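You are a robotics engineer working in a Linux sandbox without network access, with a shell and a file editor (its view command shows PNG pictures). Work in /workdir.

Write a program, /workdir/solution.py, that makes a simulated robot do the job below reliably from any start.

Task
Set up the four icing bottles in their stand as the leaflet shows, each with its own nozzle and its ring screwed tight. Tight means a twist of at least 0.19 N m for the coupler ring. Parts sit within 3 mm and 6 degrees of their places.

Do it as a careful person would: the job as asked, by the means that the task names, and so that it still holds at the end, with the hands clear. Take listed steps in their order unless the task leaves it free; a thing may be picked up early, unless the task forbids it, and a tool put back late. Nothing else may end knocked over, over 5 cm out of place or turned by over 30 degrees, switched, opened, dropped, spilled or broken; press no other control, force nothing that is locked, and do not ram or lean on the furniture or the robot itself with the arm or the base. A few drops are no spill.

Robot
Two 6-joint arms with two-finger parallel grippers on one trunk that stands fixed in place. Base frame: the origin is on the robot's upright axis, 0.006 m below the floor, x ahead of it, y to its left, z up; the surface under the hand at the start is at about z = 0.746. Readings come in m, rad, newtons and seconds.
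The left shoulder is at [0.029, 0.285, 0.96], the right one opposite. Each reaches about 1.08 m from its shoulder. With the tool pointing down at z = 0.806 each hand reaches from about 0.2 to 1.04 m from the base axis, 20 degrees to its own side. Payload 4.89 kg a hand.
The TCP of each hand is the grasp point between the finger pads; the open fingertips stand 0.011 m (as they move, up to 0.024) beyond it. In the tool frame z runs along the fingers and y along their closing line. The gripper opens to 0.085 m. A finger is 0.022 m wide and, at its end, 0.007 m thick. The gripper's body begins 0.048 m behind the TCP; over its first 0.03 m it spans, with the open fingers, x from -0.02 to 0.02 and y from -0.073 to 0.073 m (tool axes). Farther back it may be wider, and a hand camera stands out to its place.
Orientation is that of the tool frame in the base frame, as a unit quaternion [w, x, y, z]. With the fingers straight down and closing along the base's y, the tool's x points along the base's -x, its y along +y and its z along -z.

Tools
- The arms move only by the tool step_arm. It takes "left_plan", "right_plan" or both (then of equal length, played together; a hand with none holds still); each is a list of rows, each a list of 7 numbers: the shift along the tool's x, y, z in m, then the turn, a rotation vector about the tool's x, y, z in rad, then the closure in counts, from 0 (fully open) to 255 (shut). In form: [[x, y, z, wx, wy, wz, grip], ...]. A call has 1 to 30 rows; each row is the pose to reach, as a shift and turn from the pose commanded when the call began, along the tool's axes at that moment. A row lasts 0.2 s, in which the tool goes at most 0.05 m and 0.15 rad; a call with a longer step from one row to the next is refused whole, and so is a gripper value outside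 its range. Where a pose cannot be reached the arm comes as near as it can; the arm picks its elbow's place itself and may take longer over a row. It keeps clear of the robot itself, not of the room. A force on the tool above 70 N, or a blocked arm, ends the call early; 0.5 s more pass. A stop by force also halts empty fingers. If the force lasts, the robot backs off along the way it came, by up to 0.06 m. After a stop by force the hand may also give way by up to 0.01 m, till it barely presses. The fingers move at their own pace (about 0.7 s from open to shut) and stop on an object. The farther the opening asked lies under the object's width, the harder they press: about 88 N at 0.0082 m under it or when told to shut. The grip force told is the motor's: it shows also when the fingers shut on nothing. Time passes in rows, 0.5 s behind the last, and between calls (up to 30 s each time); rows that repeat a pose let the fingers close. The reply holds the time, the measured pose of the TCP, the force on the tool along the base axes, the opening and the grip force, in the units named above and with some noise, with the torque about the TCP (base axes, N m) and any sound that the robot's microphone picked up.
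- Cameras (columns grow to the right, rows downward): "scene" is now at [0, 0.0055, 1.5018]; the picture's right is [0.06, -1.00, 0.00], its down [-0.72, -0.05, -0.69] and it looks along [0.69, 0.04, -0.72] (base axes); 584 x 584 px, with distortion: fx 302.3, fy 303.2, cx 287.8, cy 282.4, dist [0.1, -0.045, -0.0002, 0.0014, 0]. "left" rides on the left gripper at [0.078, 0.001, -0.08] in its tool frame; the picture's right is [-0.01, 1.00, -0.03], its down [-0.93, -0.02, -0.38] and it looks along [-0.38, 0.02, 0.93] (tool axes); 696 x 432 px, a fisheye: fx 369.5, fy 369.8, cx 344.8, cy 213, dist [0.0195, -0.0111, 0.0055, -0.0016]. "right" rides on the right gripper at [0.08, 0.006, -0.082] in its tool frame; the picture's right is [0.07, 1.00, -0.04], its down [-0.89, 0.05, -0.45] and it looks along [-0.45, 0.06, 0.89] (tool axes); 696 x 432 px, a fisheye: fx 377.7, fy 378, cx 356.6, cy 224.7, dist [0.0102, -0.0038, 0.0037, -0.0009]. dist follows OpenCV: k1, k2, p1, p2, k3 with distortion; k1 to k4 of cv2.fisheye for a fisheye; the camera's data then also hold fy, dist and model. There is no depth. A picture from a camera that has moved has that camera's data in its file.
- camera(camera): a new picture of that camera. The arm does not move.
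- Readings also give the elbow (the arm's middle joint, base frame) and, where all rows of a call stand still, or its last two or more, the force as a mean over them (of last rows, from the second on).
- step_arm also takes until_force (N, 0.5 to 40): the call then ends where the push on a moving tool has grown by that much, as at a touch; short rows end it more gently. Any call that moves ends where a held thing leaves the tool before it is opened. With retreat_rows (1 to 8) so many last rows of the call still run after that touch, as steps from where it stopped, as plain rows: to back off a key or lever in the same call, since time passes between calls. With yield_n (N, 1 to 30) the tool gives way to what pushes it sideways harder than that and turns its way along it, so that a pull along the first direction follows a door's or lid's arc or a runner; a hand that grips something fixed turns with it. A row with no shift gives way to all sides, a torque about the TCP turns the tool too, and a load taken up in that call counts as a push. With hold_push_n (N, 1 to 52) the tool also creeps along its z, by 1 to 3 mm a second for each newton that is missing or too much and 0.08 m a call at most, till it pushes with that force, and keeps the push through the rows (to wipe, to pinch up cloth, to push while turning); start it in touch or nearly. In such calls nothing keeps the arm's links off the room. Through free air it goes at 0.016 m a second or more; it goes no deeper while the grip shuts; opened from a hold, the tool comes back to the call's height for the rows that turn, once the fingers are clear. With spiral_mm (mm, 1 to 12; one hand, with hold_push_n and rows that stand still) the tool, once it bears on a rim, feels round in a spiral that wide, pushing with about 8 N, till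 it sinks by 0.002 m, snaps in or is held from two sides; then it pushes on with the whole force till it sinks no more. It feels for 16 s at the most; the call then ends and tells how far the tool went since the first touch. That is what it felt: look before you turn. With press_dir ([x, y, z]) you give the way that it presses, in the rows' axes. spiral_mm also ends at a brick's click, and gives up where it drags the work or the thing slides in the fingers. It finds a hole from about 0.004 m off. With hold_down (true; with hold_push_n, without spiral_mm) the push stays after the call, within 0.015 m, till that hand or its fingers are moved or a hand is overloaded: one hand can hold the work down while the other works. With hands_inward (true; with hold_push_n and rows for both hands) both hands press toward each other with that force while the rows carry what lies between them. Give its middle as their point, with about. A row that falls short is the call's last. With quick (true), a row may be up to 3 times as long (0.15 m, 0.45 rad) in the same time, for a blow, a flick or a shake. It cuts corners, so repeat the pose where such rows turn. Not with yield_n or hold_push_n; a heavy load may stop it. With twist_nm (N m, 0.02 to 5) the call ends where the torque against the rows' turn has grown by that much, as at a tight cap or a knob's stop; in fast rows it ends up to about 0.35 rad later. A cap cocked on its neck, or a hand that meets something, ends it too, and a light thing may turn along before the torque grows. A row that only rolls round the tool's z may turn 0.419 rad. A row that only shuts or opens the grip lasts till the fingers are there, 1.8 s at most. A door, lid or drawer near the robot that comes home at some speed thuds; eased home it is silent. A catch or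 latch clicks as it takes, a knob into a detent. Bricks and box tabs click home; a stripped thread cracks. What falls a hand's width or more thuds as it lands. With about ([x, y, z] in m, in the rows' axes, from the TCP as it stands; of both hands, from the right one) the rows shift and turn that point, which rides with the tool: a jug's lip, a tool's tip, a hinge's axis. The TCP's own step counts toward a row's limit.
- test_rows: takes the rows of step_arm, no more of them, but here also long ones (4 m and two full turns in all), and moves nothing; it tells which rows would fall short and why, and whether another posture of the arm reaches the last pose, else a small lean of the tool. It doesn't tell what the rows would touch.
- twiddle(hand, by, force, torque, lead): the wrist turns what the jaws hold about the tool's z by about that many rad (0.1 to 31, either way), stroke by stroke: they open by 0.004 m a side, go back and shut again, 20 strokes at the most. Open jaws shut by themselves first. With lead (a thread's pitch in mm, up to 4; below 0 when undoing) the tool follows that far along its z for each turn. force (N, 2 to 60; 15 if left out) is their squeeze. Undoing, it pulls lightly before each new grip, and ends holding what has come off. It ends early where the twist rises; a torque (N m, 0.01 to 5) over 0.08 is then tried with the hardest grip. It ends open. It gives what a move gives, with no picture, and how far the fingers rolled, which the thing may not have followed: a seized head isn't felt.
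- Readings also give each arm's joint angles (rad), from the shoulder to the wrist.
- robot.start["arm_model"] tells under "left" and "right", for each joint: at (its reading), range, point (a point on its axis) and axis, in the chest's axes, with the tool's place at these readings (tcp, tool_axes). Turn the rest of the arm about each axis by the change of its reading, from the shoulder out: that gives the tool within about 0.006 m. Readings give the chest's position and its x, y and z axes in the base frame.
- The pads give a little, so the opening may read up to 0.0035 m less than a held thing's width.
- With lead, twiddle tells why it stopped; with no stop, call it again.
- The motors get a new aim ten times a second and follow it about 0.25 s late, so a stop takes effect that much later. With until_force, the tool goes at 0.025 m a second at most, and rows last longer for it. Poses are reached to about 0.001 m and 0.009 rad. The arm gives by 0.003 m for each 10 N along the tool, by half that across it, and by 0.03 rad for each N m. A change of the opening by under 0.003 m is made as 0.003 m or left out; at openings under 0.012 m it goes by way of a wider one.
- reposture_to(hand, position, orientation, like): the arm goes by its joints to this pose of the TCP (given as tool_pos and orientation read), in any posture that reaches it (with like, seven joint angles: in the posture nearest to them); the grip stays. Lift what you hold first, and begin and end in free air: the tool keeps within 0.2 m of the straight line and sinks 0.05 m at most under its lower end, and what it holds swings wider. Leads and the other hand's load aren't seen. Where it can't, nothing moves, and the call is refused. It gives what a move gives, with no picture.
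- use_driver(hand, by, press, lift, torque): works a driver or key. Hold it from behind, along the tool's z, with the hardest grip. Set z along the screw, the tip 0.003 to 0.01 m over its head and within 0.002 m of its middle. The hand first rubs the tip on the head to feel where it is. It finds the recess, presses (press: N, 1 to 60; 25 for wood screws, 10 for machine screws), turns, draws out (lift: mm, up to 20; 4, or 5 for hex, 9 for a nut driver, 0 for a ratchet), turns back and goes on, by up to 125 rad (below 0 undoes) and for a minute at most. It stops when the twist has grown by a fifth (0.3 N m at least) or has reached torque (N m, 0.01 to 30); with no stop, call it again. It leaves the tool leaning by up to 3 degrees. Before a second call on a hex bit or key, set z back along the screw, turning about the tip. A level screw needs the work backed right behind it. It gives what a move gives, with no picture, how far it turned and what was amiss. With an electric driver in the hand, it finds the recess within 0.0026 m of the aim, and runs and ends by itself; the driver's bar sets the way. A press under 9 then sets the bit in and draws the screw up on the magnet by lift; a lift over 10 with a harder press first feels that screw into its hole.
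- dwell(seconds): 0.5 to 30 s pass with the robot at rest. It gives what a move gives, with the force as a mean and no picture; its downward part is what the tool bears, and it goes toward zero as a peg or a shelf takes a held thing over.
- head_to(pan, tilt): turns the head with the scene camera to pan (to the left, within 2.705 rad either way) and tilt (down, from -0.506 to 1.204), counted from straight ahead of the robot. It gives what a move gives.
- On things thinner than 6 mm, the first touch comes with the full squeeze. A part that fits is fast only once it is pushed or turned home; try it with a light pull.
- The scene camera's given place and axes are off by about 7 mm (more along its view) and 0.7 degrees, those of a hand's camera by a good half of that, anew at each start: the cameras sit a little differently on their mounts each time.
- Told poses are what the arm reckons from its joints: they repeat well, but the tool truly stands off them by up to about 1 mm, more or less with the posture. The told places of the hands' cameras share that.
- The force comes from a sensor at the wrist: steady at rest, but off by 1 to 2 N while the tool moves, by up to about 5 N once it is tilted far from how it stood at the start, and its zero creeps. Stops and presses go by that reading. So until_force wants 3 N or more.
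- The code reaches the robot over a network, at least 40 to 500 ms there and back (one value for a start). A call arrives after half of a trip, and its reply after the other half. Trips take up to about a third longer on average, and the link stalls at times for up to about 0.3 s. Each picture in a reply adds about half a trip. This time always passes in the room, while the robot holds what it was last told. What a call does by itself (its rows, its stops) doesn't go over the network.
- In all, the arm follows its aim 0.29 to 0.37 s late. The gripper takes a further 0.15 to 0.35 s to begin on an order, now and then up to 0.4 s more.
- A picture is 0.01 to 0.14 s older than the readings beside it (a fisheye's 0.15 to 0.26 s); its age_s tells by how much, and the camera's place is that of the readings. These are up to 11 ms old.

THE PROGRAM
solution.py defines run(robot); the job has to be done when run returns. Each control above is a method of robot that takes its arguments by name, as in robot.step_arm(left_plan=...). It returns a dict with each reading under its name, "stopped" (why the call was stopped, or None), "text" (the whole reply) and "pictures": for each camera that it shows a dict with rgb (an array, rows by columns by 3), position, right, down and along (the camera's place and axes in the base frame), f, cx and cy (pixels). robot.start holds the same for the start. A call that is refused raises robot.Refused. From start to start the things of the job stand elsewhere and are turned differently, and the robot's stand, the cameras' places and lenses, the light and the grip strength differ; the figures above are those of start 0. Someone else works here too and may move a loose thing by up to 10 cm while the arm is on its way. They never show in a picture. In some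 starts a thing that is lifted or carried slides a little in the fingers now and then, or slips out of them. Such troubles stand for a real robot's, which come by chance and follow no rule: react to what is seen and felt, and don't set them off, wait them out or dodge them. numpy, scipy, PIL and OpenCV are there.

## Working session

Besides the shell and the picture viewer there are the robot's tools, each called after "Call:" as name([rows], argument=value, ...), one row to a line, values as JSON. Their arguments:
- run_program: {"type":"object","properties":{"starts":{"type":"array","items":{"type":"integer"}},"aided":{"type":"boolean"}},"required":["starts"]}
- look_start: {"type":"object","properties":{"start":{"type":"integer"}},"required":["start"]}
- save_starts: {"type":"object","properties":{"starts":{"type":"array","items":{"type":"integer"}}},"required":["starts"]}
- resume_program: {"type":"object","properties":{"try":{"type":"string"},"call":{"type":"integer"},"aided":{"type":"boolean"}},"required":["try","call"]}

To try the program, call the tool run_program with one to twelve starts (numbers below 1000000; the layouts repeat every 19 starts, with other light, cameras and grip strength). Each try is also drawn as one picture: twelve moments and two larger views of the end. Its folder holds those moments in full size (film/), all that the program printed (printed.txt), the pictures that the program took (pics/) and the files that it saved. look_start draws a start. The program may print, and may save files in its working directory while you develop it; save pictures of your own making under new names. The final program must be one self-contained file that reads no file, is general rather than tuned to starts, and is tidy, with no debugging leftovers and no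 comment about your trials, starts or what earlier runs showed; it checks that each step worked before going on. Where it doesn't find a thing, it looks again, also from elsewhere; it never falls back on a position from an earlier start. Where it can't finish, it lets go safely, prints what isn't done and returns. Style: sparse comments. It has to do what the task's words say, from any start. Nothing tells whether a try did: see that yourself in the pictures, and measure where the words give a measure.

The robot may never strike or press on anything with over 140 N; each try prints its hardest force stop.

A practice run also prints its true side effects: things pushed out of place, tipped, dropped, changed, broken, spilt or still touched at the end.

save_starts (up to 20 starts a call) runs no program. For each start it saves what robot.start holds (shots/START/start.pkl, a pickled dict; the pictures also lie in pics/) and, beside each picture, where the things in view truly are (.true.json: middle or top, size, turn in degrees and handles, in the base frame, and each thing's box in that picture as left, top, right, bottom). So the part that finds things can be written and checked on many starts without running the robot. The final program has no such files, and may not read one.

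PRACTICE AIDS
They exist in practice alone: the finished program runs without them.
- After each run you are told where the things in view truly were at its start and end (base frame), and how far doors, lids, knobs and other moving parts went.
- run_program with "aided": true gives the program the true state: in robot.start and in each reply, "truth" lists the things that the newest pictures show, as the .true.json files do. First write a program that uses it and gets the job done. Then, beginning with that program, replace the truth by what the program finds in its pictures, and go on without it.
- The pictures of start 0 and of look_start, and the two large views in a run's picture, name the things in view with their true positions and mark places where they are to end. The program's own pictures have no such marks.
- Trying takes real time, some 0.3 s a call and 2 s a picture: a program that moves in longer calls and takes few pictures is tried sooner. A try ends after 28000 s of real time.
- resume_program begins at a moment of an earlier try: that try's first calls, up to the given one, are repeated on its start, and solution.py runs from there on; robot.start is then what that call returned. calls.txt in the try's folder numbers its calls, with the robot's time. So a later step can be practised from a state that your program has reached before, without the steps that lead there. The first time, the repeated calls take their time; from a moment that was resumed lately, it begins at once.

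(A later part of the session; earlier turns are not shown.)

Call:
run_program(starts=[96,98,99,102,104,105,106,107,109,110,112,113], aided=true)

```text
start 96: the program ran to its end; ended at 1046 s after 300 calls; force stops 0; side effects: none; picture: runs/013_start96/film.png
truly, at the start (base frame, m): bottle stand middle [0.673, 0.167, 0.763], turned 139.0 degrees; blue icing bottle middle [0.662, 0.457, 0.807], turned 32.0 degrees; green icing bottle middle [0.477, 0.331, 0.803], turned 119.0 degrees; pink icing bottle middle [0.672, 0.374, 0.807], turned -160.0 degrees; yellow icing bottle middle [0.732, 0.484, 0.807], turned 134.0 degrees; round icing nozzle middle [0.969, -0.18, 0.768], turned 38.0 degrees; star icing nozzle middle [0.962, -0.024, 0.767], turned -12.0 degrees; petal icing nozzle middle [0.88, -0.174, 0.779], turned -170.0 degrees; drop icing nozzle middle [0.881, 0.018, 0.761], turned -111.0 degrees; coupler ring middle [0.794, -0.251, 0.762], turned -91.0 degrees; coupler ring middle [0.762, -0.133, 0.765], turned 92.0 degrees; coupler ring middle [0.715, -0.068, 0.765], turned 30.0 degrees; coupler ring middle [0.625, -0.165, 0.751], turned -3.0 degrees; bottle pan middle [0.703, 0.468, 0.75], turned -81.0 degrees; nozzle pan middle [0.836, -0.139, 0.754], turned -81.0 degrees
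truly, at the end (base frame, m): bottle stand middle [0.672, 0.177, 0.763], turned 92.0 degrees; blue icing bottle middle [0.662, 0.071, 0.815], turned -88.0 degrees; green icing bottle middle [0.66, 0.142, 0.815], turned 89.0 degrees; pink icing bottle middle [0.658, 0.212, 0.815], turned 88.0 degrees; yellow icing bottle middle [0.655, 0.282, 0.815], turned 88.0 degrees; round icing nozzle middle [0.662, 0.071, 0.886], turned 14.0 degrees; star icing nozzle middle [0.66, 0.142, 0.885], turned -54.0 degrees; petal icing nozzle middle [0.658, 0.212, 0.887], turned 177.0 degrees; drop icing nozzle middle [0.656, 0.282, 0.883], turned -120.0 degrees; coupler ring middle [0.66, 0.142, 0.861], turned -124.0 degrees; coupler ring middle [0.655, 0.282, 0.861], turned 90.0 degrees; coupler ring middle [0.662, 0.071, 0.861], turned -2.0 degrees; coupler ring middle [0.658, 0.212, 0.861], turned 1.0 degrees; bottle pan middle [0.703, 0.468, 0.75], turned -81.0 degrees
All four bottles are set up.

start 98: the program ran to its end; ended at 792 s after 308 calls; force stops 0; side effects: none; picture: runs/013_start98/film.png
truly, at the start (base frame, m): bottle stand middle [0.5, 0.084, 0.768], turned 87.0 degrees; blue icing bottle middle [0.771, 0.482, 0.812], turned -177.0 degrees; green icing bottle middle [0.654, 0.508, 0.812], turned 67.0 degrees; pink icing bottle middle [0.667, 0.393, 0.812], turned 5.0 degrees; yellow icing bottle middle [0.833, 0.423, 0.812], turned 10.0 degrees; round icing nozzle middle [0.699, -0.127, 0.769], turned 46.0 degrees; star icing nozzle middle [0.802, -0.3, 0.761], turned 84.0 degrees; petal icing nozzle middle [0.779, -0.348, 0.761], turned -52.0 degrees; drop icing nozzle middle [0.806, -0.128, 0.758], turned -42.0 degrees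; coupler ring middle [0.646, -0.281, 0.77], turned -27.0 degrees; coupler ring middle [0.556, -0.315, 0.76], turned 150.0 degrees; coupler ring middle [0.58, -0.206, 0.77], turned -102.0 degrees; coupler ring middle [0.485, -0.235, 0.756], turned 22.0 degrees; nozzle pan middle [0.687, -0.256, 0.76], turned -100.0 degrees
truly, at the end (base frame, m): bottle stand middle [0.5, 0.084, 0.768], turned 87.0 degrees; blue icing bottle middle [0.482, -0.02, 0.82], turned 88.0 degrees; green icing bottle middle [0.486, 0.05, 0.82], turned -94.0 degrees; pink icing bottle middle [0.49, 0.12, 0.82], turned -3.0 degrees; yellow icing bottle middle [0.493, 0.191, 0.82], turned -3.0 degrees; round icing nozzle middle [0.483, -0.021, 0.891], turned 38.0 degrees; star icing nozzle middle [0.486, 0.05, 0.89], turned 11.0 degrees; petal icing nozzle middle [0.49, 0.12, 0.892], turned -4.0 degrees; drop icing nozzle middle [0.493, 0.19, 0.888], turned -1.0 degrees; coupler ring middle [0.646, -0.281, 0.77], turned -27.0 degrees; coupler ring middle [0.556, -0.315, 0.76], turned 150.0 degrees; coupler ring middle [0.58, -0.206, 0.77], turned -102.0 degrees; coupler ring middle [0.485, -0.235, 0.756], turned 22.0 degrees; sprinkles jar middle [0.574, -0.668, 0.783], turned -89.0 degrees; candle box middle [0.428, -0.815, 0.769], turned -139.0 degrees; sugar pearl jar middle [0.53, -0.84, 0.783], turned -82.0 degrees
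ailed.
Trying again: step_arm was refused: row 1 steps farther than a row can; nothing moved.
Trying again: step_arm was refused: row 1 steps farther than a row can; nothing moved.
Trying again: step_arm was refused: row 1 steps farther than a row can; nothing moved.
Trying again: step_arm was refused: row 1 steps farther than a row can; nothing moved.
Trying again: step_arm was refused: row 1 steps farther than a row can; nothing moved.
Trying again: step_arm was refused: row 1 steps farther than a row can; nothing moved.
Trying again: step_arm was refused: row 1 steps farther than a row can; nothing moved.
Trying again: step_arm was refused: row 1 steps farther than a row can; nothing moved.
Trying again: all tries with the white ring have failed.
Trying again: step_arm was refused: row 1 steps farther than a row can; nothing moved.
Trying again: step_arm was refused: row 1 steps farther than a row can; nothing moved.
Trying again: step_arm was refused: row 1 steps farther than a row can; nothing moved.
Trying again: step_arm was refused: row 1 steps farther than a row can; nothing moved.
Trying again: step_arm was refused: row 1 steps farther than a row can; nothing moved.
Trying again: step_arm was refused: row 1 steps farther than a row can; nothing moved.
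Trying again: step_arm was refused: row 1 steps farther than a row can; nothing moved.
Trying again: step_arm was refused: row 1 steps farther than a row can; nothing moved.
Trying again: all tries with the white ring have failed.
Trying again: step_arm was refused: row 1 steps farther than a row can; nothing moved.
Trying again: step_arm was refused: row 1 steps farther than a row can; nothing moved.
Trying again: step_arm was refused: row 1 steps farther than a row can; nothing moved.
Trying again: step_arm was refused: row 1 steps farther than a row can; nothing moved.
Trying again: step_arm was refused: row 1 steps farther than a row can; nothing moved.
Trying again: step_arm was refused: row 1 steps farther than a row can; nothing moved.
Trying again: step_arm was refused: row 1 steps farther than a row can; nothing moved.
Trying again: step_arm was refused: row 1 steps farther than a row can; nothing moved.
Trying again: all tries with the white ring have failed.
Stopping: all tries with the white ring have failed.
Not done: the ring of the blue bottle is not tight; the ring of the green bottle is not tight; the ring of the pink bottle is not tight; the ring of the yellow bottle is not tight.

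start 99: the program ran to its end; ended at 1291 s after 321 calls; force stops 0; side effects: none; picture: runs/013_start99/film.png
truly, at the start (base frame, m): bottle stand middle [0.662, 0.19, 0.761], turned 6.0 degrees; blue icing bottle middle [0.624, 0.428, 0.805], turned 100.0 degrees; green icing bottle middle [0.525, 0.39, 0.801], turned 7.0 degrees; pink icing bottle middle [0.845, 0.495, 0.805], turned 141.0 degrees; yellow icing bottle middle [0.776, 0.584, 0.805], turned 102.0 degrees; round icing nozzle middle [0.948, -0.173, 0.758], turned 29.0 degrees; star icing nozzle middle [0.737, -0.052, 0.775], turned -4.0 degrees; petal icing nozzle middle [0.856, -0.245, 0.777], turned 176.0 degrees; drop icing nozzle middle [0.878, -0.137, 0.773], turned 120.0 degrees; coupler ring middle [0.627, -0.101, 0.756], turned 9.0 degrees; coupler ring middle [0.785, -0.144, 0.763], turned -51.0 degrees; coupler ring middle [0.703, -0.13, 0.763], turned -137.0 degrees; coupler ring middle [0.661, -0.226, 0.749], turned -35.0 degrees; bottle pan middle [0.723, 0.511, 0.748], turned -73.0 degrees; nozzle pan middle [0.832, -0.128, 0.753], turned -62.0 degrees
truly, at the end (base frame, m): bottle stand middle [0.667, 0.17, 0.761], turned -52.0 degrees; blue icing bottle middle [0.614, 0.262, 0.813], turned 38.0 degrees; green icing bottle middle [0.656, 0.206, 0.813], turned -54.0 degrees; pink icing bottle middle [0.699, 0.15, 0.813], turned 34.0 degrees; yellow icing bottle middle [0.742, 0.095, 0.813], turned 124.0 degrees; round icing nozzle middle [0.614, 0.262, 0.884], turned 38.0 degrees; star icing nozzle middle [0.656, 0.206, 0.883], turned -46.0 degrees; petal icing nozzle middle [0.699, 0.15, 0.885], turned 145.0 degrees; drop icing nozzle middle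 [0.742, 0.095, 0.881], turned 64.0 degrees; coupler ring middle [0.742, 0.095, 0.859], turned -53.0 degrees; coupler ring middle [0.614, 0.262, 0.859], turned -81.0 degrees; coupler ring middle [0.656, 0.206, 0.859], turned 161.0 degrees; coupler ring middle [0.699, 0.15, 0.859], turned -47.0 degrees; bottle pan middle [0.723, 0.511, 0.748], turned -73.0 degrees
All four bottles are set up.

start 102: the program ran to its end; ended at 1298 s after 375 calls; force stops 0; side effects: none; picture: runs/013_start102/film.png
truly, at the start (base frame, m): bottle stand middle [0.619, 0.081, 0.761], turned 8.0 degrees; blue icing bottle middle [0.848, 0.3, 0.805], turned -102.0 degrees; green icing bottle middle [0.577, 0.485, 0.801], turned -8.0 degrees; pink icing bottle middle [0.738, 0.375, 0.805], turned -139.0 degrees; yellow icing bottle middle [0.438, 0.329, 0.801], turned 66.0 degrees; round icing nozzle middle [0.679, -0.15, 0.776], turned -151.0 degrees; star icing nozzle middle [0.8, -0.201, 0.765], turned 99.0 degrees; petal icing nozzle middle [0.764, -0.118, 0.75], turned 158.0 degrees; drop icing nozzle middle [0.663, -0.347, 0.763], turned 96.0 degrees; coupler ring middle [0.476, -0.118, 0.749], turned 138.0 degrees; coupler ring middle [0.477, -0.212, 0.749], turned -100.0 degrees; coupler ring middle [0.553, -0.189, 0.763], turned 87.0 degrees; coupler ring middle [0.536, -0.315, 0.761], turned -176.0 degrees; nozzle pan middle [0.661, -0.261, 0.752], turned -96.0 degrees; bottle pan middle [0.756, 0.389, 0.748], turned -100.0 degrees
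truly, at the end (base frame, m): bottle stand middle [0.619, 0.081, 0.761], turned 6.0 degrees; blue icing bottle middle [0.513, 0.082, 0.813], turned -176.0 degrees; green icing bottle middle [0.582, 0.09, 0.813], turned 93.0 degrees; pink icing bottle middle [0.652, 0.098, 0.813], turned -87.0 degrees; yellow icing bottle middle [0.722, 0.106, 0.813], turned 3.0 degrees; round icing nozzle middle [0.513, 0.082, 0.884], turned -144.0 degrees; star icing nozzle middle [0.583, 0.09, 0.883], turned 99.0 degrees; petal icing nozzle middle [0.652, 0.097, 0.885], turned 47.0 degrees; drop icing nozzle middle [0.722, 0.106, 0.881], turned 122.0 degrees; coupler ring middle [0.513, 0.082, 0.859], turned 156.0 degrees; coupler ring middle [0.722, 0.106, 0.859], turned -70.0 degrees; coupler ring middle [0.582, 0.09, 0.859], turned 101.0 degrees; coupler ring middle [0.652, 0.098, 0.859], turned -165.0 degrees; sprinkles jar middle [0.464, -0.714, 0.775], turned -90.0 degrees; label feeder middle [0.601, -0.727, 0.778], turned -91.0 degrees; sugar pearl jar middle [0.502, -0.847, 0.775], turned -145.0 degrees
All four bottles are set up.

start 104: the program ran to its end; ended at 1048 s after 295 calls; force stops 0; side effects: none; picture: runs/013_start104/film.png
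truly, at the start (base frame, m): bottle stand middle [0.626, -0.1, 0.763], turned 32.0 degrees; blue icing bottle middle [0.759, 0.32, 0.807], turned -22.0 degrees; green icing bottle middle [0.607, 0.352, 0.807], turned -176.0 degrees; pink icing bottle middle [0.866, 0.267, 0.807], turned -171.0 degrees; yellow icing bottle middle [0.523, 0.221, 0.803], turned 148.0 degrees; round icing nozzle middle [0.706, -0.508, 0.768], turned -32.0 degrees; star icing nozzle middle [0.72, -0.396, 0.777], turned -154.0 degrees; petal icing nozzle middle [0.748, -0.432, 0.756], turned 76.0 degrees; drop icing nozzle middle [0.748, -0.253, 0.753], turned -158.0 degrees; coupler ring middle [0.597, -0.37, 0.765], turned -80.0 degrees; coupler ring middle [0.457, -0.296, 0.751], turned -26.0 degrees; coupler ring middle [0.5, -0.478, 0.755], turned -23.0 degrees; coupler ring middle [0.485, -0.389, 0.765], turned 37.0 degrees; nozzle pan middle [0.631, -0.401, 0.754], turned -97.0 degrees; bottle pan middle [0.728, 0.286, 0.75], turned -84.0 degrees
truly, at the end (base frame, m): bottle stand middle [0.626, -0.1, 0.763], turned 32.0 degrees; blue icing bottle middle [0.53, -0.144, 0.815], turned -62.0 degrees; green icing bottle middle [0.59, -0.108, 0.815], turned -62.0 degrees; pink icing bottle middle [0.649, -0.071, 0.815], turned -62.0 degrees; yellow icing bottle middle [0.709, -0.034, 0.815], turned 118.0 degrees; round icing nozzle middle [0.531, -0.144, 0.886], turned -8.0 degrees; star icing nozzle middle [0.59, -0.108, 0.885], turned -120.0 degrees; petal icing nozzle middle [0.649, -0.071, 0.887], turned 47.0 degrees; drop icing nozzle middle [0.709, -0.034, 0.883], turned -120.0 degrees; coupler ring middle [0.53, -0.144, 0.861], turned -53.0 degrees; coupler ring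 middle [0.709, -0.034, 0.861], turned -3.0 degrees; coupler ring middle [0.649, -0.071, 0.861], turned 21.0 degrees; coupler ring middle [0.59, -0.108, 0.861], turned 38.0 degrees; nozzle pan middle [0.631, -0.401, 0.754], turned -97.0 degrees; sprinkles jar middle [0.519, -0.823, 0.777], turned -65.0 degrees; bottle pan middle [0.728, 0.285, 0.75], turned -84.0 degrees
All four bottles are set up.

start 105: the program ran to its end; ended at 1101 s after 305 calls; force stops 0; side effects: none; picture: runs/013_start105/film.png
truly, at the start (base frame, m): bottle stand middle [0.687, 0.107, 0.769], turned -9.0 degrees; blue icing bottle middle [0.689, 0.407, 0.813], turned -68.0 degrees; green icing bottle middle [0.871, 0.499, 0.813], turned -67.0 degrees; pink icing bottle middle [0.715, 0.463, 0.813], turned -121.0 degrees; yellow icing bottle middle [0.543, 0.298, 0.809], turned 78.0 degrees; round icing nozzle middle [0.896, -0.144, 0.784], turned 156.0 degrees; star icing nozzle middle [0.842, -0.224, 0.783], turned -35.0 degrees; petal icing nozzle middle [0.797, -0.324, 0.762], turned 167.0 degrees; drop icing nozzle middle [0.925, -0.188, 0.771], turned 157.0 degrees; coupler ring middle [0.725, -0.24, 0.771], turned -13.0 degrees; coupler ring middle [0.694, -0.14, 0.771], turned -88.0 degrees; coupler ring middle [0.655, -0.229, 0.771], turned -115.0 degrees; coupler ring middle [0.732, -0.312, 0.761], turned 131.0 degrees; nozzle pan middle [0.81, -0.237, 0.761], turned -93.0 degrees
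truly, at the end (base frame, m): bottle stand middle [0.687, 0.107, 0.769], turned -9.0 degrees; blue icing bottle middle [0.585, 0.136, 0.821], turned -102.0 degrees; green icing bottle middle [0.654, 0.125, 0.821], turned -12.0 degrees; pink icing bottle middle [0.723, 0.115, 0.821], turned -102.0 degrees; yellow icing bottle middle [0.792, 0.105, 0.821], turned 78.0 degrees; round icing nozzle middle [0.585, 0.136, 0.892], turned 164.0 degrees; star icing nozzle middle [0.654, 0.125, 0.891], turned -22.0 degrees; petal icing nozzle middle [0.724, 0.115, 0.893], turned 3.0 degrees; drop icing nozzle middle [0.793, 0.105, 0.889], turned 172.0 degrees; coupler ring middle [0.654, 0.125, 0.868], turned 14.0 degrees; coupler ring middle [0.723, 0.115, 0.868], turned -66.0 degrees; coupler ring middle [0.585, 0.136, 0.868], turned -100.0 degrees; coupler ring middle [0.792, 0.105, 0.868], turned -164.0 degrees; bottle pan middle [0.751, 0.438, 0.756], turned -86.0 degrees
Trying again: the green bottle is no longer where it was.
All four bottles are set up.

start 106: the program ran to its end; ended at 1215 s after 332 calls; force stops 0; side effects: none; picture: runs/013_start106/film.png
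truly, at the start (base frame, m): bottle stand middle [0.594, -0.031, 0.755], turned 143.0 degrees; blue icing bottle middle [0.736, 0.192, 0.799], turned 105.0 degrees; green icing bottle middle [0.669, 0.256, 0.799], turned -141.0 degrees; pink icing bottle middle [0.534, 0.214, 0.799], turned 55.0 degrees; yellow icing bottle middle [0.611, 0.289, 0.799], turned -138.0 degrees; round icing nozzle middle [0.793, -0.232, 0.756], turned -71.0 degrees; star icing nozzle middle [0.67, -0.266, 0.769], turned -163.0 degrees; petal icing nozzle middle [0.784, -0.46, 0.753], turned -12.0 degrees; drop icing nozzle middle [0.833, -0.421, 0.749], turned -91.0 degrees; coupler ring middle [0.497, -0.272, 0.743], turned -143.0 degrees; coupler ring middle [0.601, -0.433, 0.753], turned -145.0 degrees; coupler ring middle [0.591, -0.261, 0.757], turned 34.0 degrees; coupler ring middle [0.509, -0.405, 0.743], turned -7.0 degrees; bottle pan middle [0.651, 0.22, 0.742], turned -95.0 degrees; nozzle pan middle [0.704, -0.37, 0.747], turned -96.0 degrees
truly, at the end (base frame, m): bottle stand middle [0.584, -0.032, 0.755], turned 99.0 degrees; blue icing bottle middle [0.587, -0.139, 0.807], turned 9.0 degrees; green icing bottle middle [0.576, -0.07, 0.807], turned -171.0 degrees; pink icing bottle middle [0.565, 0.0, 0.807], turned -84.0 degrees; yellow icing bottle middle [0.554, 0.069, 0.807], turned -174.0 degrees; round icing nozzle middle [0.587, -0.139, 0.878], turned -115.0 degrees; star icing nozzle middle [0.576, -0.07, 0.877], turned 140.0 degrees; petal icing nozzle middle [0.566, 0.0, 0.879], turned -138.0 degrees; drop icing nozzle middle [0.683, 0.034, 0.745], turned -76.0 degrees; coupler ring middle [0.576, -0.07, 0.853], turned -170.0 degrees; coupler ring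 middle [0.554, 0.069, 0.853], turned -132.0 degrees; coupler ring middle [0.587, -0.139, 0.853], turned 3.0 degrees; coupler ring middle [0.565, 0.0, 0.853], turned 9.0 degrees; bottle pan middle [0.662, 0.244, 0.742], turned -100.0 degrees; sprinkles jar middle [0.596, -0.783, 0.77], turned -68.0 degrees; nozzle pan middle [0.704, -0.37, 0.747], turned -96.0 degrees
All four bottles are set up.

start 107: the program ran to its end; ended at 1035 s after 294 calls; force stops 0; side effects: none; picture: runs/013_start107/film.png
truly, at the start (base frame, m): bottle stand middle [0.651, 0.037, 0.767], turned 23.0 degrees; blue icing bottle middle [0.864, 0.298, 0.811], turned -3.0 degrees; green icing bottle middle [0.812, 0.417, 0.811], turned 114.0 degrees; pink icing bottle middle [0.698, 0.357, 0.811], turned 149.0 degrees; yellow icing bottle middle [0.531, 0.398, 0.807], turned -179.0 degrees; round icing nozzle middle [0.879, -0.19, 0.772], turned -122.0 degrees; star icing nozzle middle [0.759, -0.165, 0.781], turned -176.0 degrees; petal icing nozzle middle [0.641, -0.166, 0.783], turned -139.0 degrees; drop icing nozzle middle [0.824, -0.268, 0.779], turned -82.0 degrees; coupler ring middle [0.686, -0.359, 0.759], turned -116.0 degrees; coupler ring middle [0.626, -0.34, 0.759], turned 172.0 degrees; coupler ring middle [0.558, -0.263, 0.755], turned -110.0 degrees; coupler ring middle [0.538, -0.325, 0.755], turned 88.0 degrees; bottle pan middle [0.766, 0.333, 0.754], turned -74.0 degrees; nozzle pan middle [0.745, -0.27, 0.758], turned -95.0 degrees
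truly, at the end (base frame, m): bottle stand middle [0.651, 0.037, 0.767], turned 23.0 degrees; blue icing bottle middle [0.549, 0.007, 0.819], turned -70.0 degrees; green icing bottle middle [0.614, 0.035, 0.819], turned -160.0 degrees; pink icing bottle middle [0.678, 0.062, 0.819], turned 110.0 degrees; yellow icing bottle middle [0.742, 0.09, 0.819], turned 110.0 degrees; round icing nozzle middle [0.55, 0.007, 0.89], turned -97.0 degrees; star icing nozzle middle [0.613, 0.034, 0.889], turned -163.0 degrees; petal icing nozzle middle [0.678, 0.062, 0.891], turned -127.0 degrees; drop icing nozzle middle [0.743, 0.09, 0.887], turned -69.0 degrees; coupler ring middle [0.614, 0.035, 0.865], turned -86.0 degrees; coupler ring middle [0.678, 0.062, 0.865], turned -159.0 degrees; coupler ring middle [0.742, 0.09, 0.865], turned -90.0 degrees; coupler ring middle [0.549, 0.007, 0.865], turned 118.0 degrees; sprinkles jar middle [0.608, -0.734, 0.781], turned -124.0 degrees; bottle pan middle [0.766, 0.333, 0.754], turned -74.0 degrees
All four bottles are set up.

start 109: the program ran to its end; ended at 102 s after 31 calls; force stops 0; side effects: none; picture: runs/013_start109/film.png
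truly, at the start (base frame, m): bottle stand middle [0.681, -0.008, 0.755], turned -5.0 degrees; blue icing bottle middle [0.744, 0.247, 0.799], turned 105.0 degrees; green icing bottle middle [0.595, 0.332, 0.799], turned 170.0 degrees; pink icing bottle middle [0.624, 0.425, 0.799], turned 171.0 degrees; yellow icing bottle middle [0.814, 0.245, 0.799], turned 20.0 degrees; round icing nozzle middle [0.721, -0.323, 0.77], turned 83.0 degrees; star icing nozzle middle [0.827, -0.398, 0.748], turned 179.0 degrees; petal icing nozzle middle [0.756, -0.208, 0.771], turned 54.0 degrees; drop icing nozzle middle [0.872, -0.276, 0.757], turned 153.0 degrees; coupler ring middle [0.631, -0.299, 0.757], turned -170.0 degrees; coupler ring middle [0.682, -0.404, 0.747], turned 99.0 degrees; coupler ring middle [0.539, -0.331, 0.743], turned -169.0 degrees; coupler ring middle [0.587, -0.199, 0.743], turned -57.0 degrees; bottle pan middle [0.713, 0.327, 0.742], turned -117.0 degrees; nozzle pan middle [0.74, -0.317, 0.747], turned -84.0 degrees
truly, at the end (base frame, m): bottle stand middle [0.681, -0.008, 0.755], turned -5.0 degrees; blue icing bottle middle [0.744, 0.247, 0.799], turned 105.0 degrees; green icing bottle middle [0.595, 0.332, 0.799], turned 170.0 degrees; pink icing bottle middle [0.624, 0.425, 0.799], turned 171.0 degrees; yellow icing bottle middle [0.814, 0.245, 0.799], turned 20.0 degrees; round icing nozzle middle [0.721, -0.323, 0.77], turned 83.0 degrees; star icing nozzle middle [0.827, -0.398, 0.748], turned 179.0 degrees; petal icing nozzle middle [0.756, -0.208, 0.771], turned 54.0 degrees; drop icing nozzle middle [0.872, -0.276, 0.757], turned 153.0 degrees; coupler ring middle [0.631, -0.299, 0.757], turned -170.0 degrees; coupler ring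 middle [0.682, -0.404, 0.747], turned 99.0 degrees; coupler ring middle [0.539, -0.331, 0.743], turned -169.0 degrees; coupler ring middle [0.587, -0.199, 0.743], turned -57.0 degrees; sprinkles jar middle [0.665, -0.772, 0.77], turned -70.0 degrees; bottle pan middle [0.713, 0.327, 0.742], turned -117.0 degrees
Stopping: the stand cannot be measured.
Not done: the blue bottle is not in its place; the green bottle is not in its place; the pink bottle is not in its place; the yellow bottle is not in its place; the silver nozzle is not in its place; the gold nozzle is not in its place; the black nozzle is not in its place; the red nozzle is not in its place; the ring of the blue bottle is not tight; the ring of the green bottle is not tight; the ring of the pink bottle is not tight; the ring of the yellow bottle is not tight.

start 110: the program ran to its end; ended at 1098 s after 323 calls; force stops 0; side effects: none; picture: runs/013_start110/film.png
truly, at the start (base frame, m): bottle stand middle [0.724, 0.056, 0.766], turned -177.0 degrees; blue icing bottle middle [0.787, 0.466, 0.81], turned 147.0 degrees; green icing bottle middle [0.844, 0.35, 0.81], turned -106.0 degrees; pink icing bottle middle [0.638, 0.358, 0.81], turned 130.0 degrees; yellow icing bottle middle [0.701, 0.335, 0.81], turned 127.0 degrees; round icing nozzle middle [0.958, -0.205, 0.771], turned -78.0 degrees; star icing nozzle middle [0.936, -0.151, 0.77], turned 33.0 degrees; petal icing nozzle middle [0.857, -0.082, 0.755], turned -12.0 degrees; drop icing nozzle middle [0.966, -0.308, 0.768], turned -13.0 degrees; coupler ring middle [0.612, -0.172, 0.754], turned 15.0 degrees; coupler ring middle [0.677, -0.232, 0.768], turned -48.0 degrees; coupler ring middle [0.725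, -0.2, 0.768], turned -28.0 degrees; coupler ring middle [0.673, -0.347, 0.768], turned -54.0 degrees; bottle pan middle [0.75, 0.409, 0.753], turned -76.0 degrees; nozzle pan middle [0.821, -0.238, 0.758], turned -87.0 degrees
truly, at the end (base frame, m): bottle stand middle [0.724, 0.056, 0.766], turned -177.0 degrees; blue icing bottle middle [0.83, 0.048, 0.818], turned 89.0 degrees; green icing bottle middle [0.76, 0.045, 0.818], turned 179.0 degrees; pink icing bottle middle [0.69, 0.041, 0.818], turned 179.0 degrees; yellow icing bottle middle [0.62, 0.037, 0.818], turned 89.0 degrees; round icing nozzle middle [0.83, 0.048, 0.889], turned -59.0 degrees; star icing nozzle middle [0.76, 0.045, 0.888], turned 40.0 degrees; petal icing nozzle middle [0.69, 0.041, 0.89], turned 6.0 degrees; drop icing nozzle middle [0.62, 0.038, 0.886], turned 19.0 degrees; coupler ring middle [0.62, 0.037, 0.864], turned 29.0 degrees; coupler ring middle [0.83, 0.048, 0.864], turned -34.0 degrees; coupler ring middle [0.69, 0.041, 0.864], turned -23.0 degrees; coupler ring middle [0.76, 0.045, 0.864], turned -20.0 degrees; sprinkles jar middle [0.728, -0.679, 0.781], turned -103.0 degrees; bottle pan middle [0.75, 0.409, 0.753], turned -76.0 degrees
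Trying again: the red nozzle is no longer where it was.
All four bottles are set up.

start 112: the program ran to its end; ended at 1324 s after 383 calls; force stops 0; side effects: none; picture: runs/013_start112/film.png
truly, at the start (base frame, m): bottle stand middle [0.51, 0.166, 0.764], turned 9.0 degrees; blue icing bottle middle [0.545, 0.49, 0.808], turned -71.0 degrees; green icing bottle middle [0.744, 0.326, 0.808], turned -37.0 degrees; pink icing bottle middle [0.625, 0.356, 0.808], turned 11.0 degrees; yellow icing bottle middle [0.327, 0.354, 0.804], turned -33.0 degrees; round icing nozzle middle [0.788, -0.265, 0.769], turned -48.0 degrees; star icing nozzle middle [0.79, -0.16, 0.757], turned -97.0 degrees; petal icing nozzle middle [0.631, -0.091, 0.766], turned 52.0 degrees; drop icing nozzle middle [0.674, -0.206, 0.776], turned 131.0 degrees; coupler ring middle [0.55, -0.173, 0.766], turned 155.0 degrees; coupler ring middle [0.608, -0.2, 0.766], turned -69.0 degrees; coupler ring middle [0.502, -0.309, 0.76], turned 106.0 degrees; coupler ring middle [0.612, -0.32, 0.761], turned 29.0 degrees; bottle pan middle [0.63, 0.393, 0.751], turned -106.0 degrees; nozzle pan middle [0.667, -0.218, 0.755], turned -85.0 degrees; leaflet middle [0.938, 0.122, 0.876], turned -86.0 degrees
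truly, at the end (base frame, m): bottle stand middle [0.51, 0.166, 0.764], turned 9.0 degrees; blue icing bottle middle [0.404, 0.164, 0.816], turned -85.0 degrees; green icing bottle middle [0.473, 0.174, 0.816], turned -175.0 degrees; pink icing bottle middle [0.543, 0.184, 0.816], turned 5.0 degrees; yellow icing bottle middle [0.612, 0.195, 0.816], turned 5.0 degrees; round icing nozzle middle [0.404, 0.164, 0.887], turned -5.0 degrees; star icing nozzle middle [0.473, 0.174, 0.886], turned 46.0 degrees; petal icing nozzle middle [0.543, 0.184, 0.888], turned 80.0 degrees; drop icing nozzle middle [0.612, 0.195, 0.884], turned 158.0 degrees; coupler ring middle [0.473, 0.174, 0.862], turned -159.0 degrees; coupler ring middle [0.543, 0.184, 0.862], turned -41.0 degrees; coupler ring middle [0.404, 0.164, 0.862], turned 110.0 degrees; coupler ring middle [0.612, 0.195, 0.862], turned 41.0 degrees; sprinkles jar middle [0.558, -0.67, 0.778], turned -85.0 degrees; bottle pan middle [0.631, 0.392, 0.751], turned -106.0 degrees; candle box middle [0.506, -0.807, 0.765], turned -109.0 degrees
Trying again: the green bottle slipped out of the fingers.
All four bottles are set up.

start 113: the program ran to its end; ended at 1330 s after 381 calls; force stops 0; side effects: none; picture: runs/013_start113/film.png
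truly, at the start (base frame, m): bottle stand middle [0.695, 0.076, 0.75], turned 170.0 degrees; blue icing bottle middle [0.809, 0.413, 0.794], turned -148.0 degrees; green icing bottle middle [0.501, 0.311, 0.79], turned 96.0 degrees; pink icing bottle middle [0.871, 0.447, 0.794], turned -18.0 degrees; yellow icing bottle middle [0.745, 0.396, 0.794], turned 122.0 degrees; round icing nozzle middle [0.807, -0.323, 0.747], turned 1.0 degrees; star icing nozzle middle [0.824, -0.287, 0.764], turned -107.0 degrees; petal icing nozzle middle [0.746, -0.214, 0.766], turned 16.0 degrees; drop icing nozzle middle [0.921, -0.281, 0.752], turned 71.0 degrees; coupler ring middle [0.571, -0.318, 0.738], turned 161.0 degrees; coupler ring middle [0.682, -0.142, 0.752], turned -21.0 degrees; coupler ring middle [0.62, -0.165, 0.752], turned 147.0 degrees; coupler ring middle [0.675, -0.361, 0.75], turned -82.0 degrees; nozzle pan middle [0.777, -0.247, 0.742], turned -85.0 degrees
truly, at the end (base frame, m): bottle stand middle [0.665, 0.061, 0.75], turned 100.0 degrees; blue icing bottle middle [0.671, -0.045, 0.802], turned 101.0 degrees; green icing bottle middle [0.658, 0.025, 0.802], turned 7.0 degrees; pink icing bottle middle [0.645, 0.093, 0.802], turned -173.0 degrees; yellow icing bottle middle [0.633, 0.162, 0.802], turned 7.0 degrees; round icing nozzle middle [0.67, -0.045, 0.873], turned 176.0 degrees; star icing nozzle middle [0.658, 0.025, 0.872], turned -162.0 degrees; petal icing nozzle middle [0.645, 0.093, 0.874], turned -33.0 degrees; drop icing nozzle middle [0.633, 0.162, 0.87], turned 36.0 degrees; coupler ring middle [0.633, 0.162, 0.849], turned 146.0 degrees; coupler ring middle [0.658, 0.025, 0.849], turned -95.0 degrees; coupler ring middle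 [0.671, -0.045, 0.849], turned 93.0 degrees; coupler ring middle [0.645, 0.093, 0.849], turned -120.0 degrees; sprinkles jar middle [0.634, -0.718, 0.765], turned -99.0 degrees; candle box middle [0.545, -0.906, 0.77], turned 108.0 degrees
Trying again: the white ring does not sit in its place.
Trying again: the white ring is not where it was let go.
All four bottles are set up.
```

```bash
cd /workdir && ls && wc -l dev/*.py && cat build.sh && ls runs | tail -15
```

```text
__pycache__
build.sh
dev
dv.py
ed.py
fake.py
pics
rp.py
runs
sh.py
shots
solution.py
start0
survey.py
t1.py
t2.py
t3.py
t4.py
t5.py
t6.py
t7.py
t8.py
t9.py
tr.py
v
   27 dev/base0.py
  202 dev/p1_core.py
   73 dev/p2_fit.py
  181 dev/p3_shapes.py
   95 dev/p4_find.py
  200 dev/p5_parts.py
  193 dev/p6_arm.py
  202 dev/p7_world.py
  126 dev/p8_plan.py
  481 dev/p9_job.py
   47 dev/z_rec.py
 1827 total
#!/bin/sh
cd /workdir
cat dev/p[0-9]*_*.py > solution.py
[ "$1" = final ] || cat dev/z_rec.py >> solution.py
python3 -m py_compile solution.py && wc -l solution.py
011_start2
011_start3
012_start13
013_start102
013_start104
013_start105
013_start106
013_start107
013_start109
013_start110
013_start112
013_start113
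013_start96
013_start98
013_start99
```

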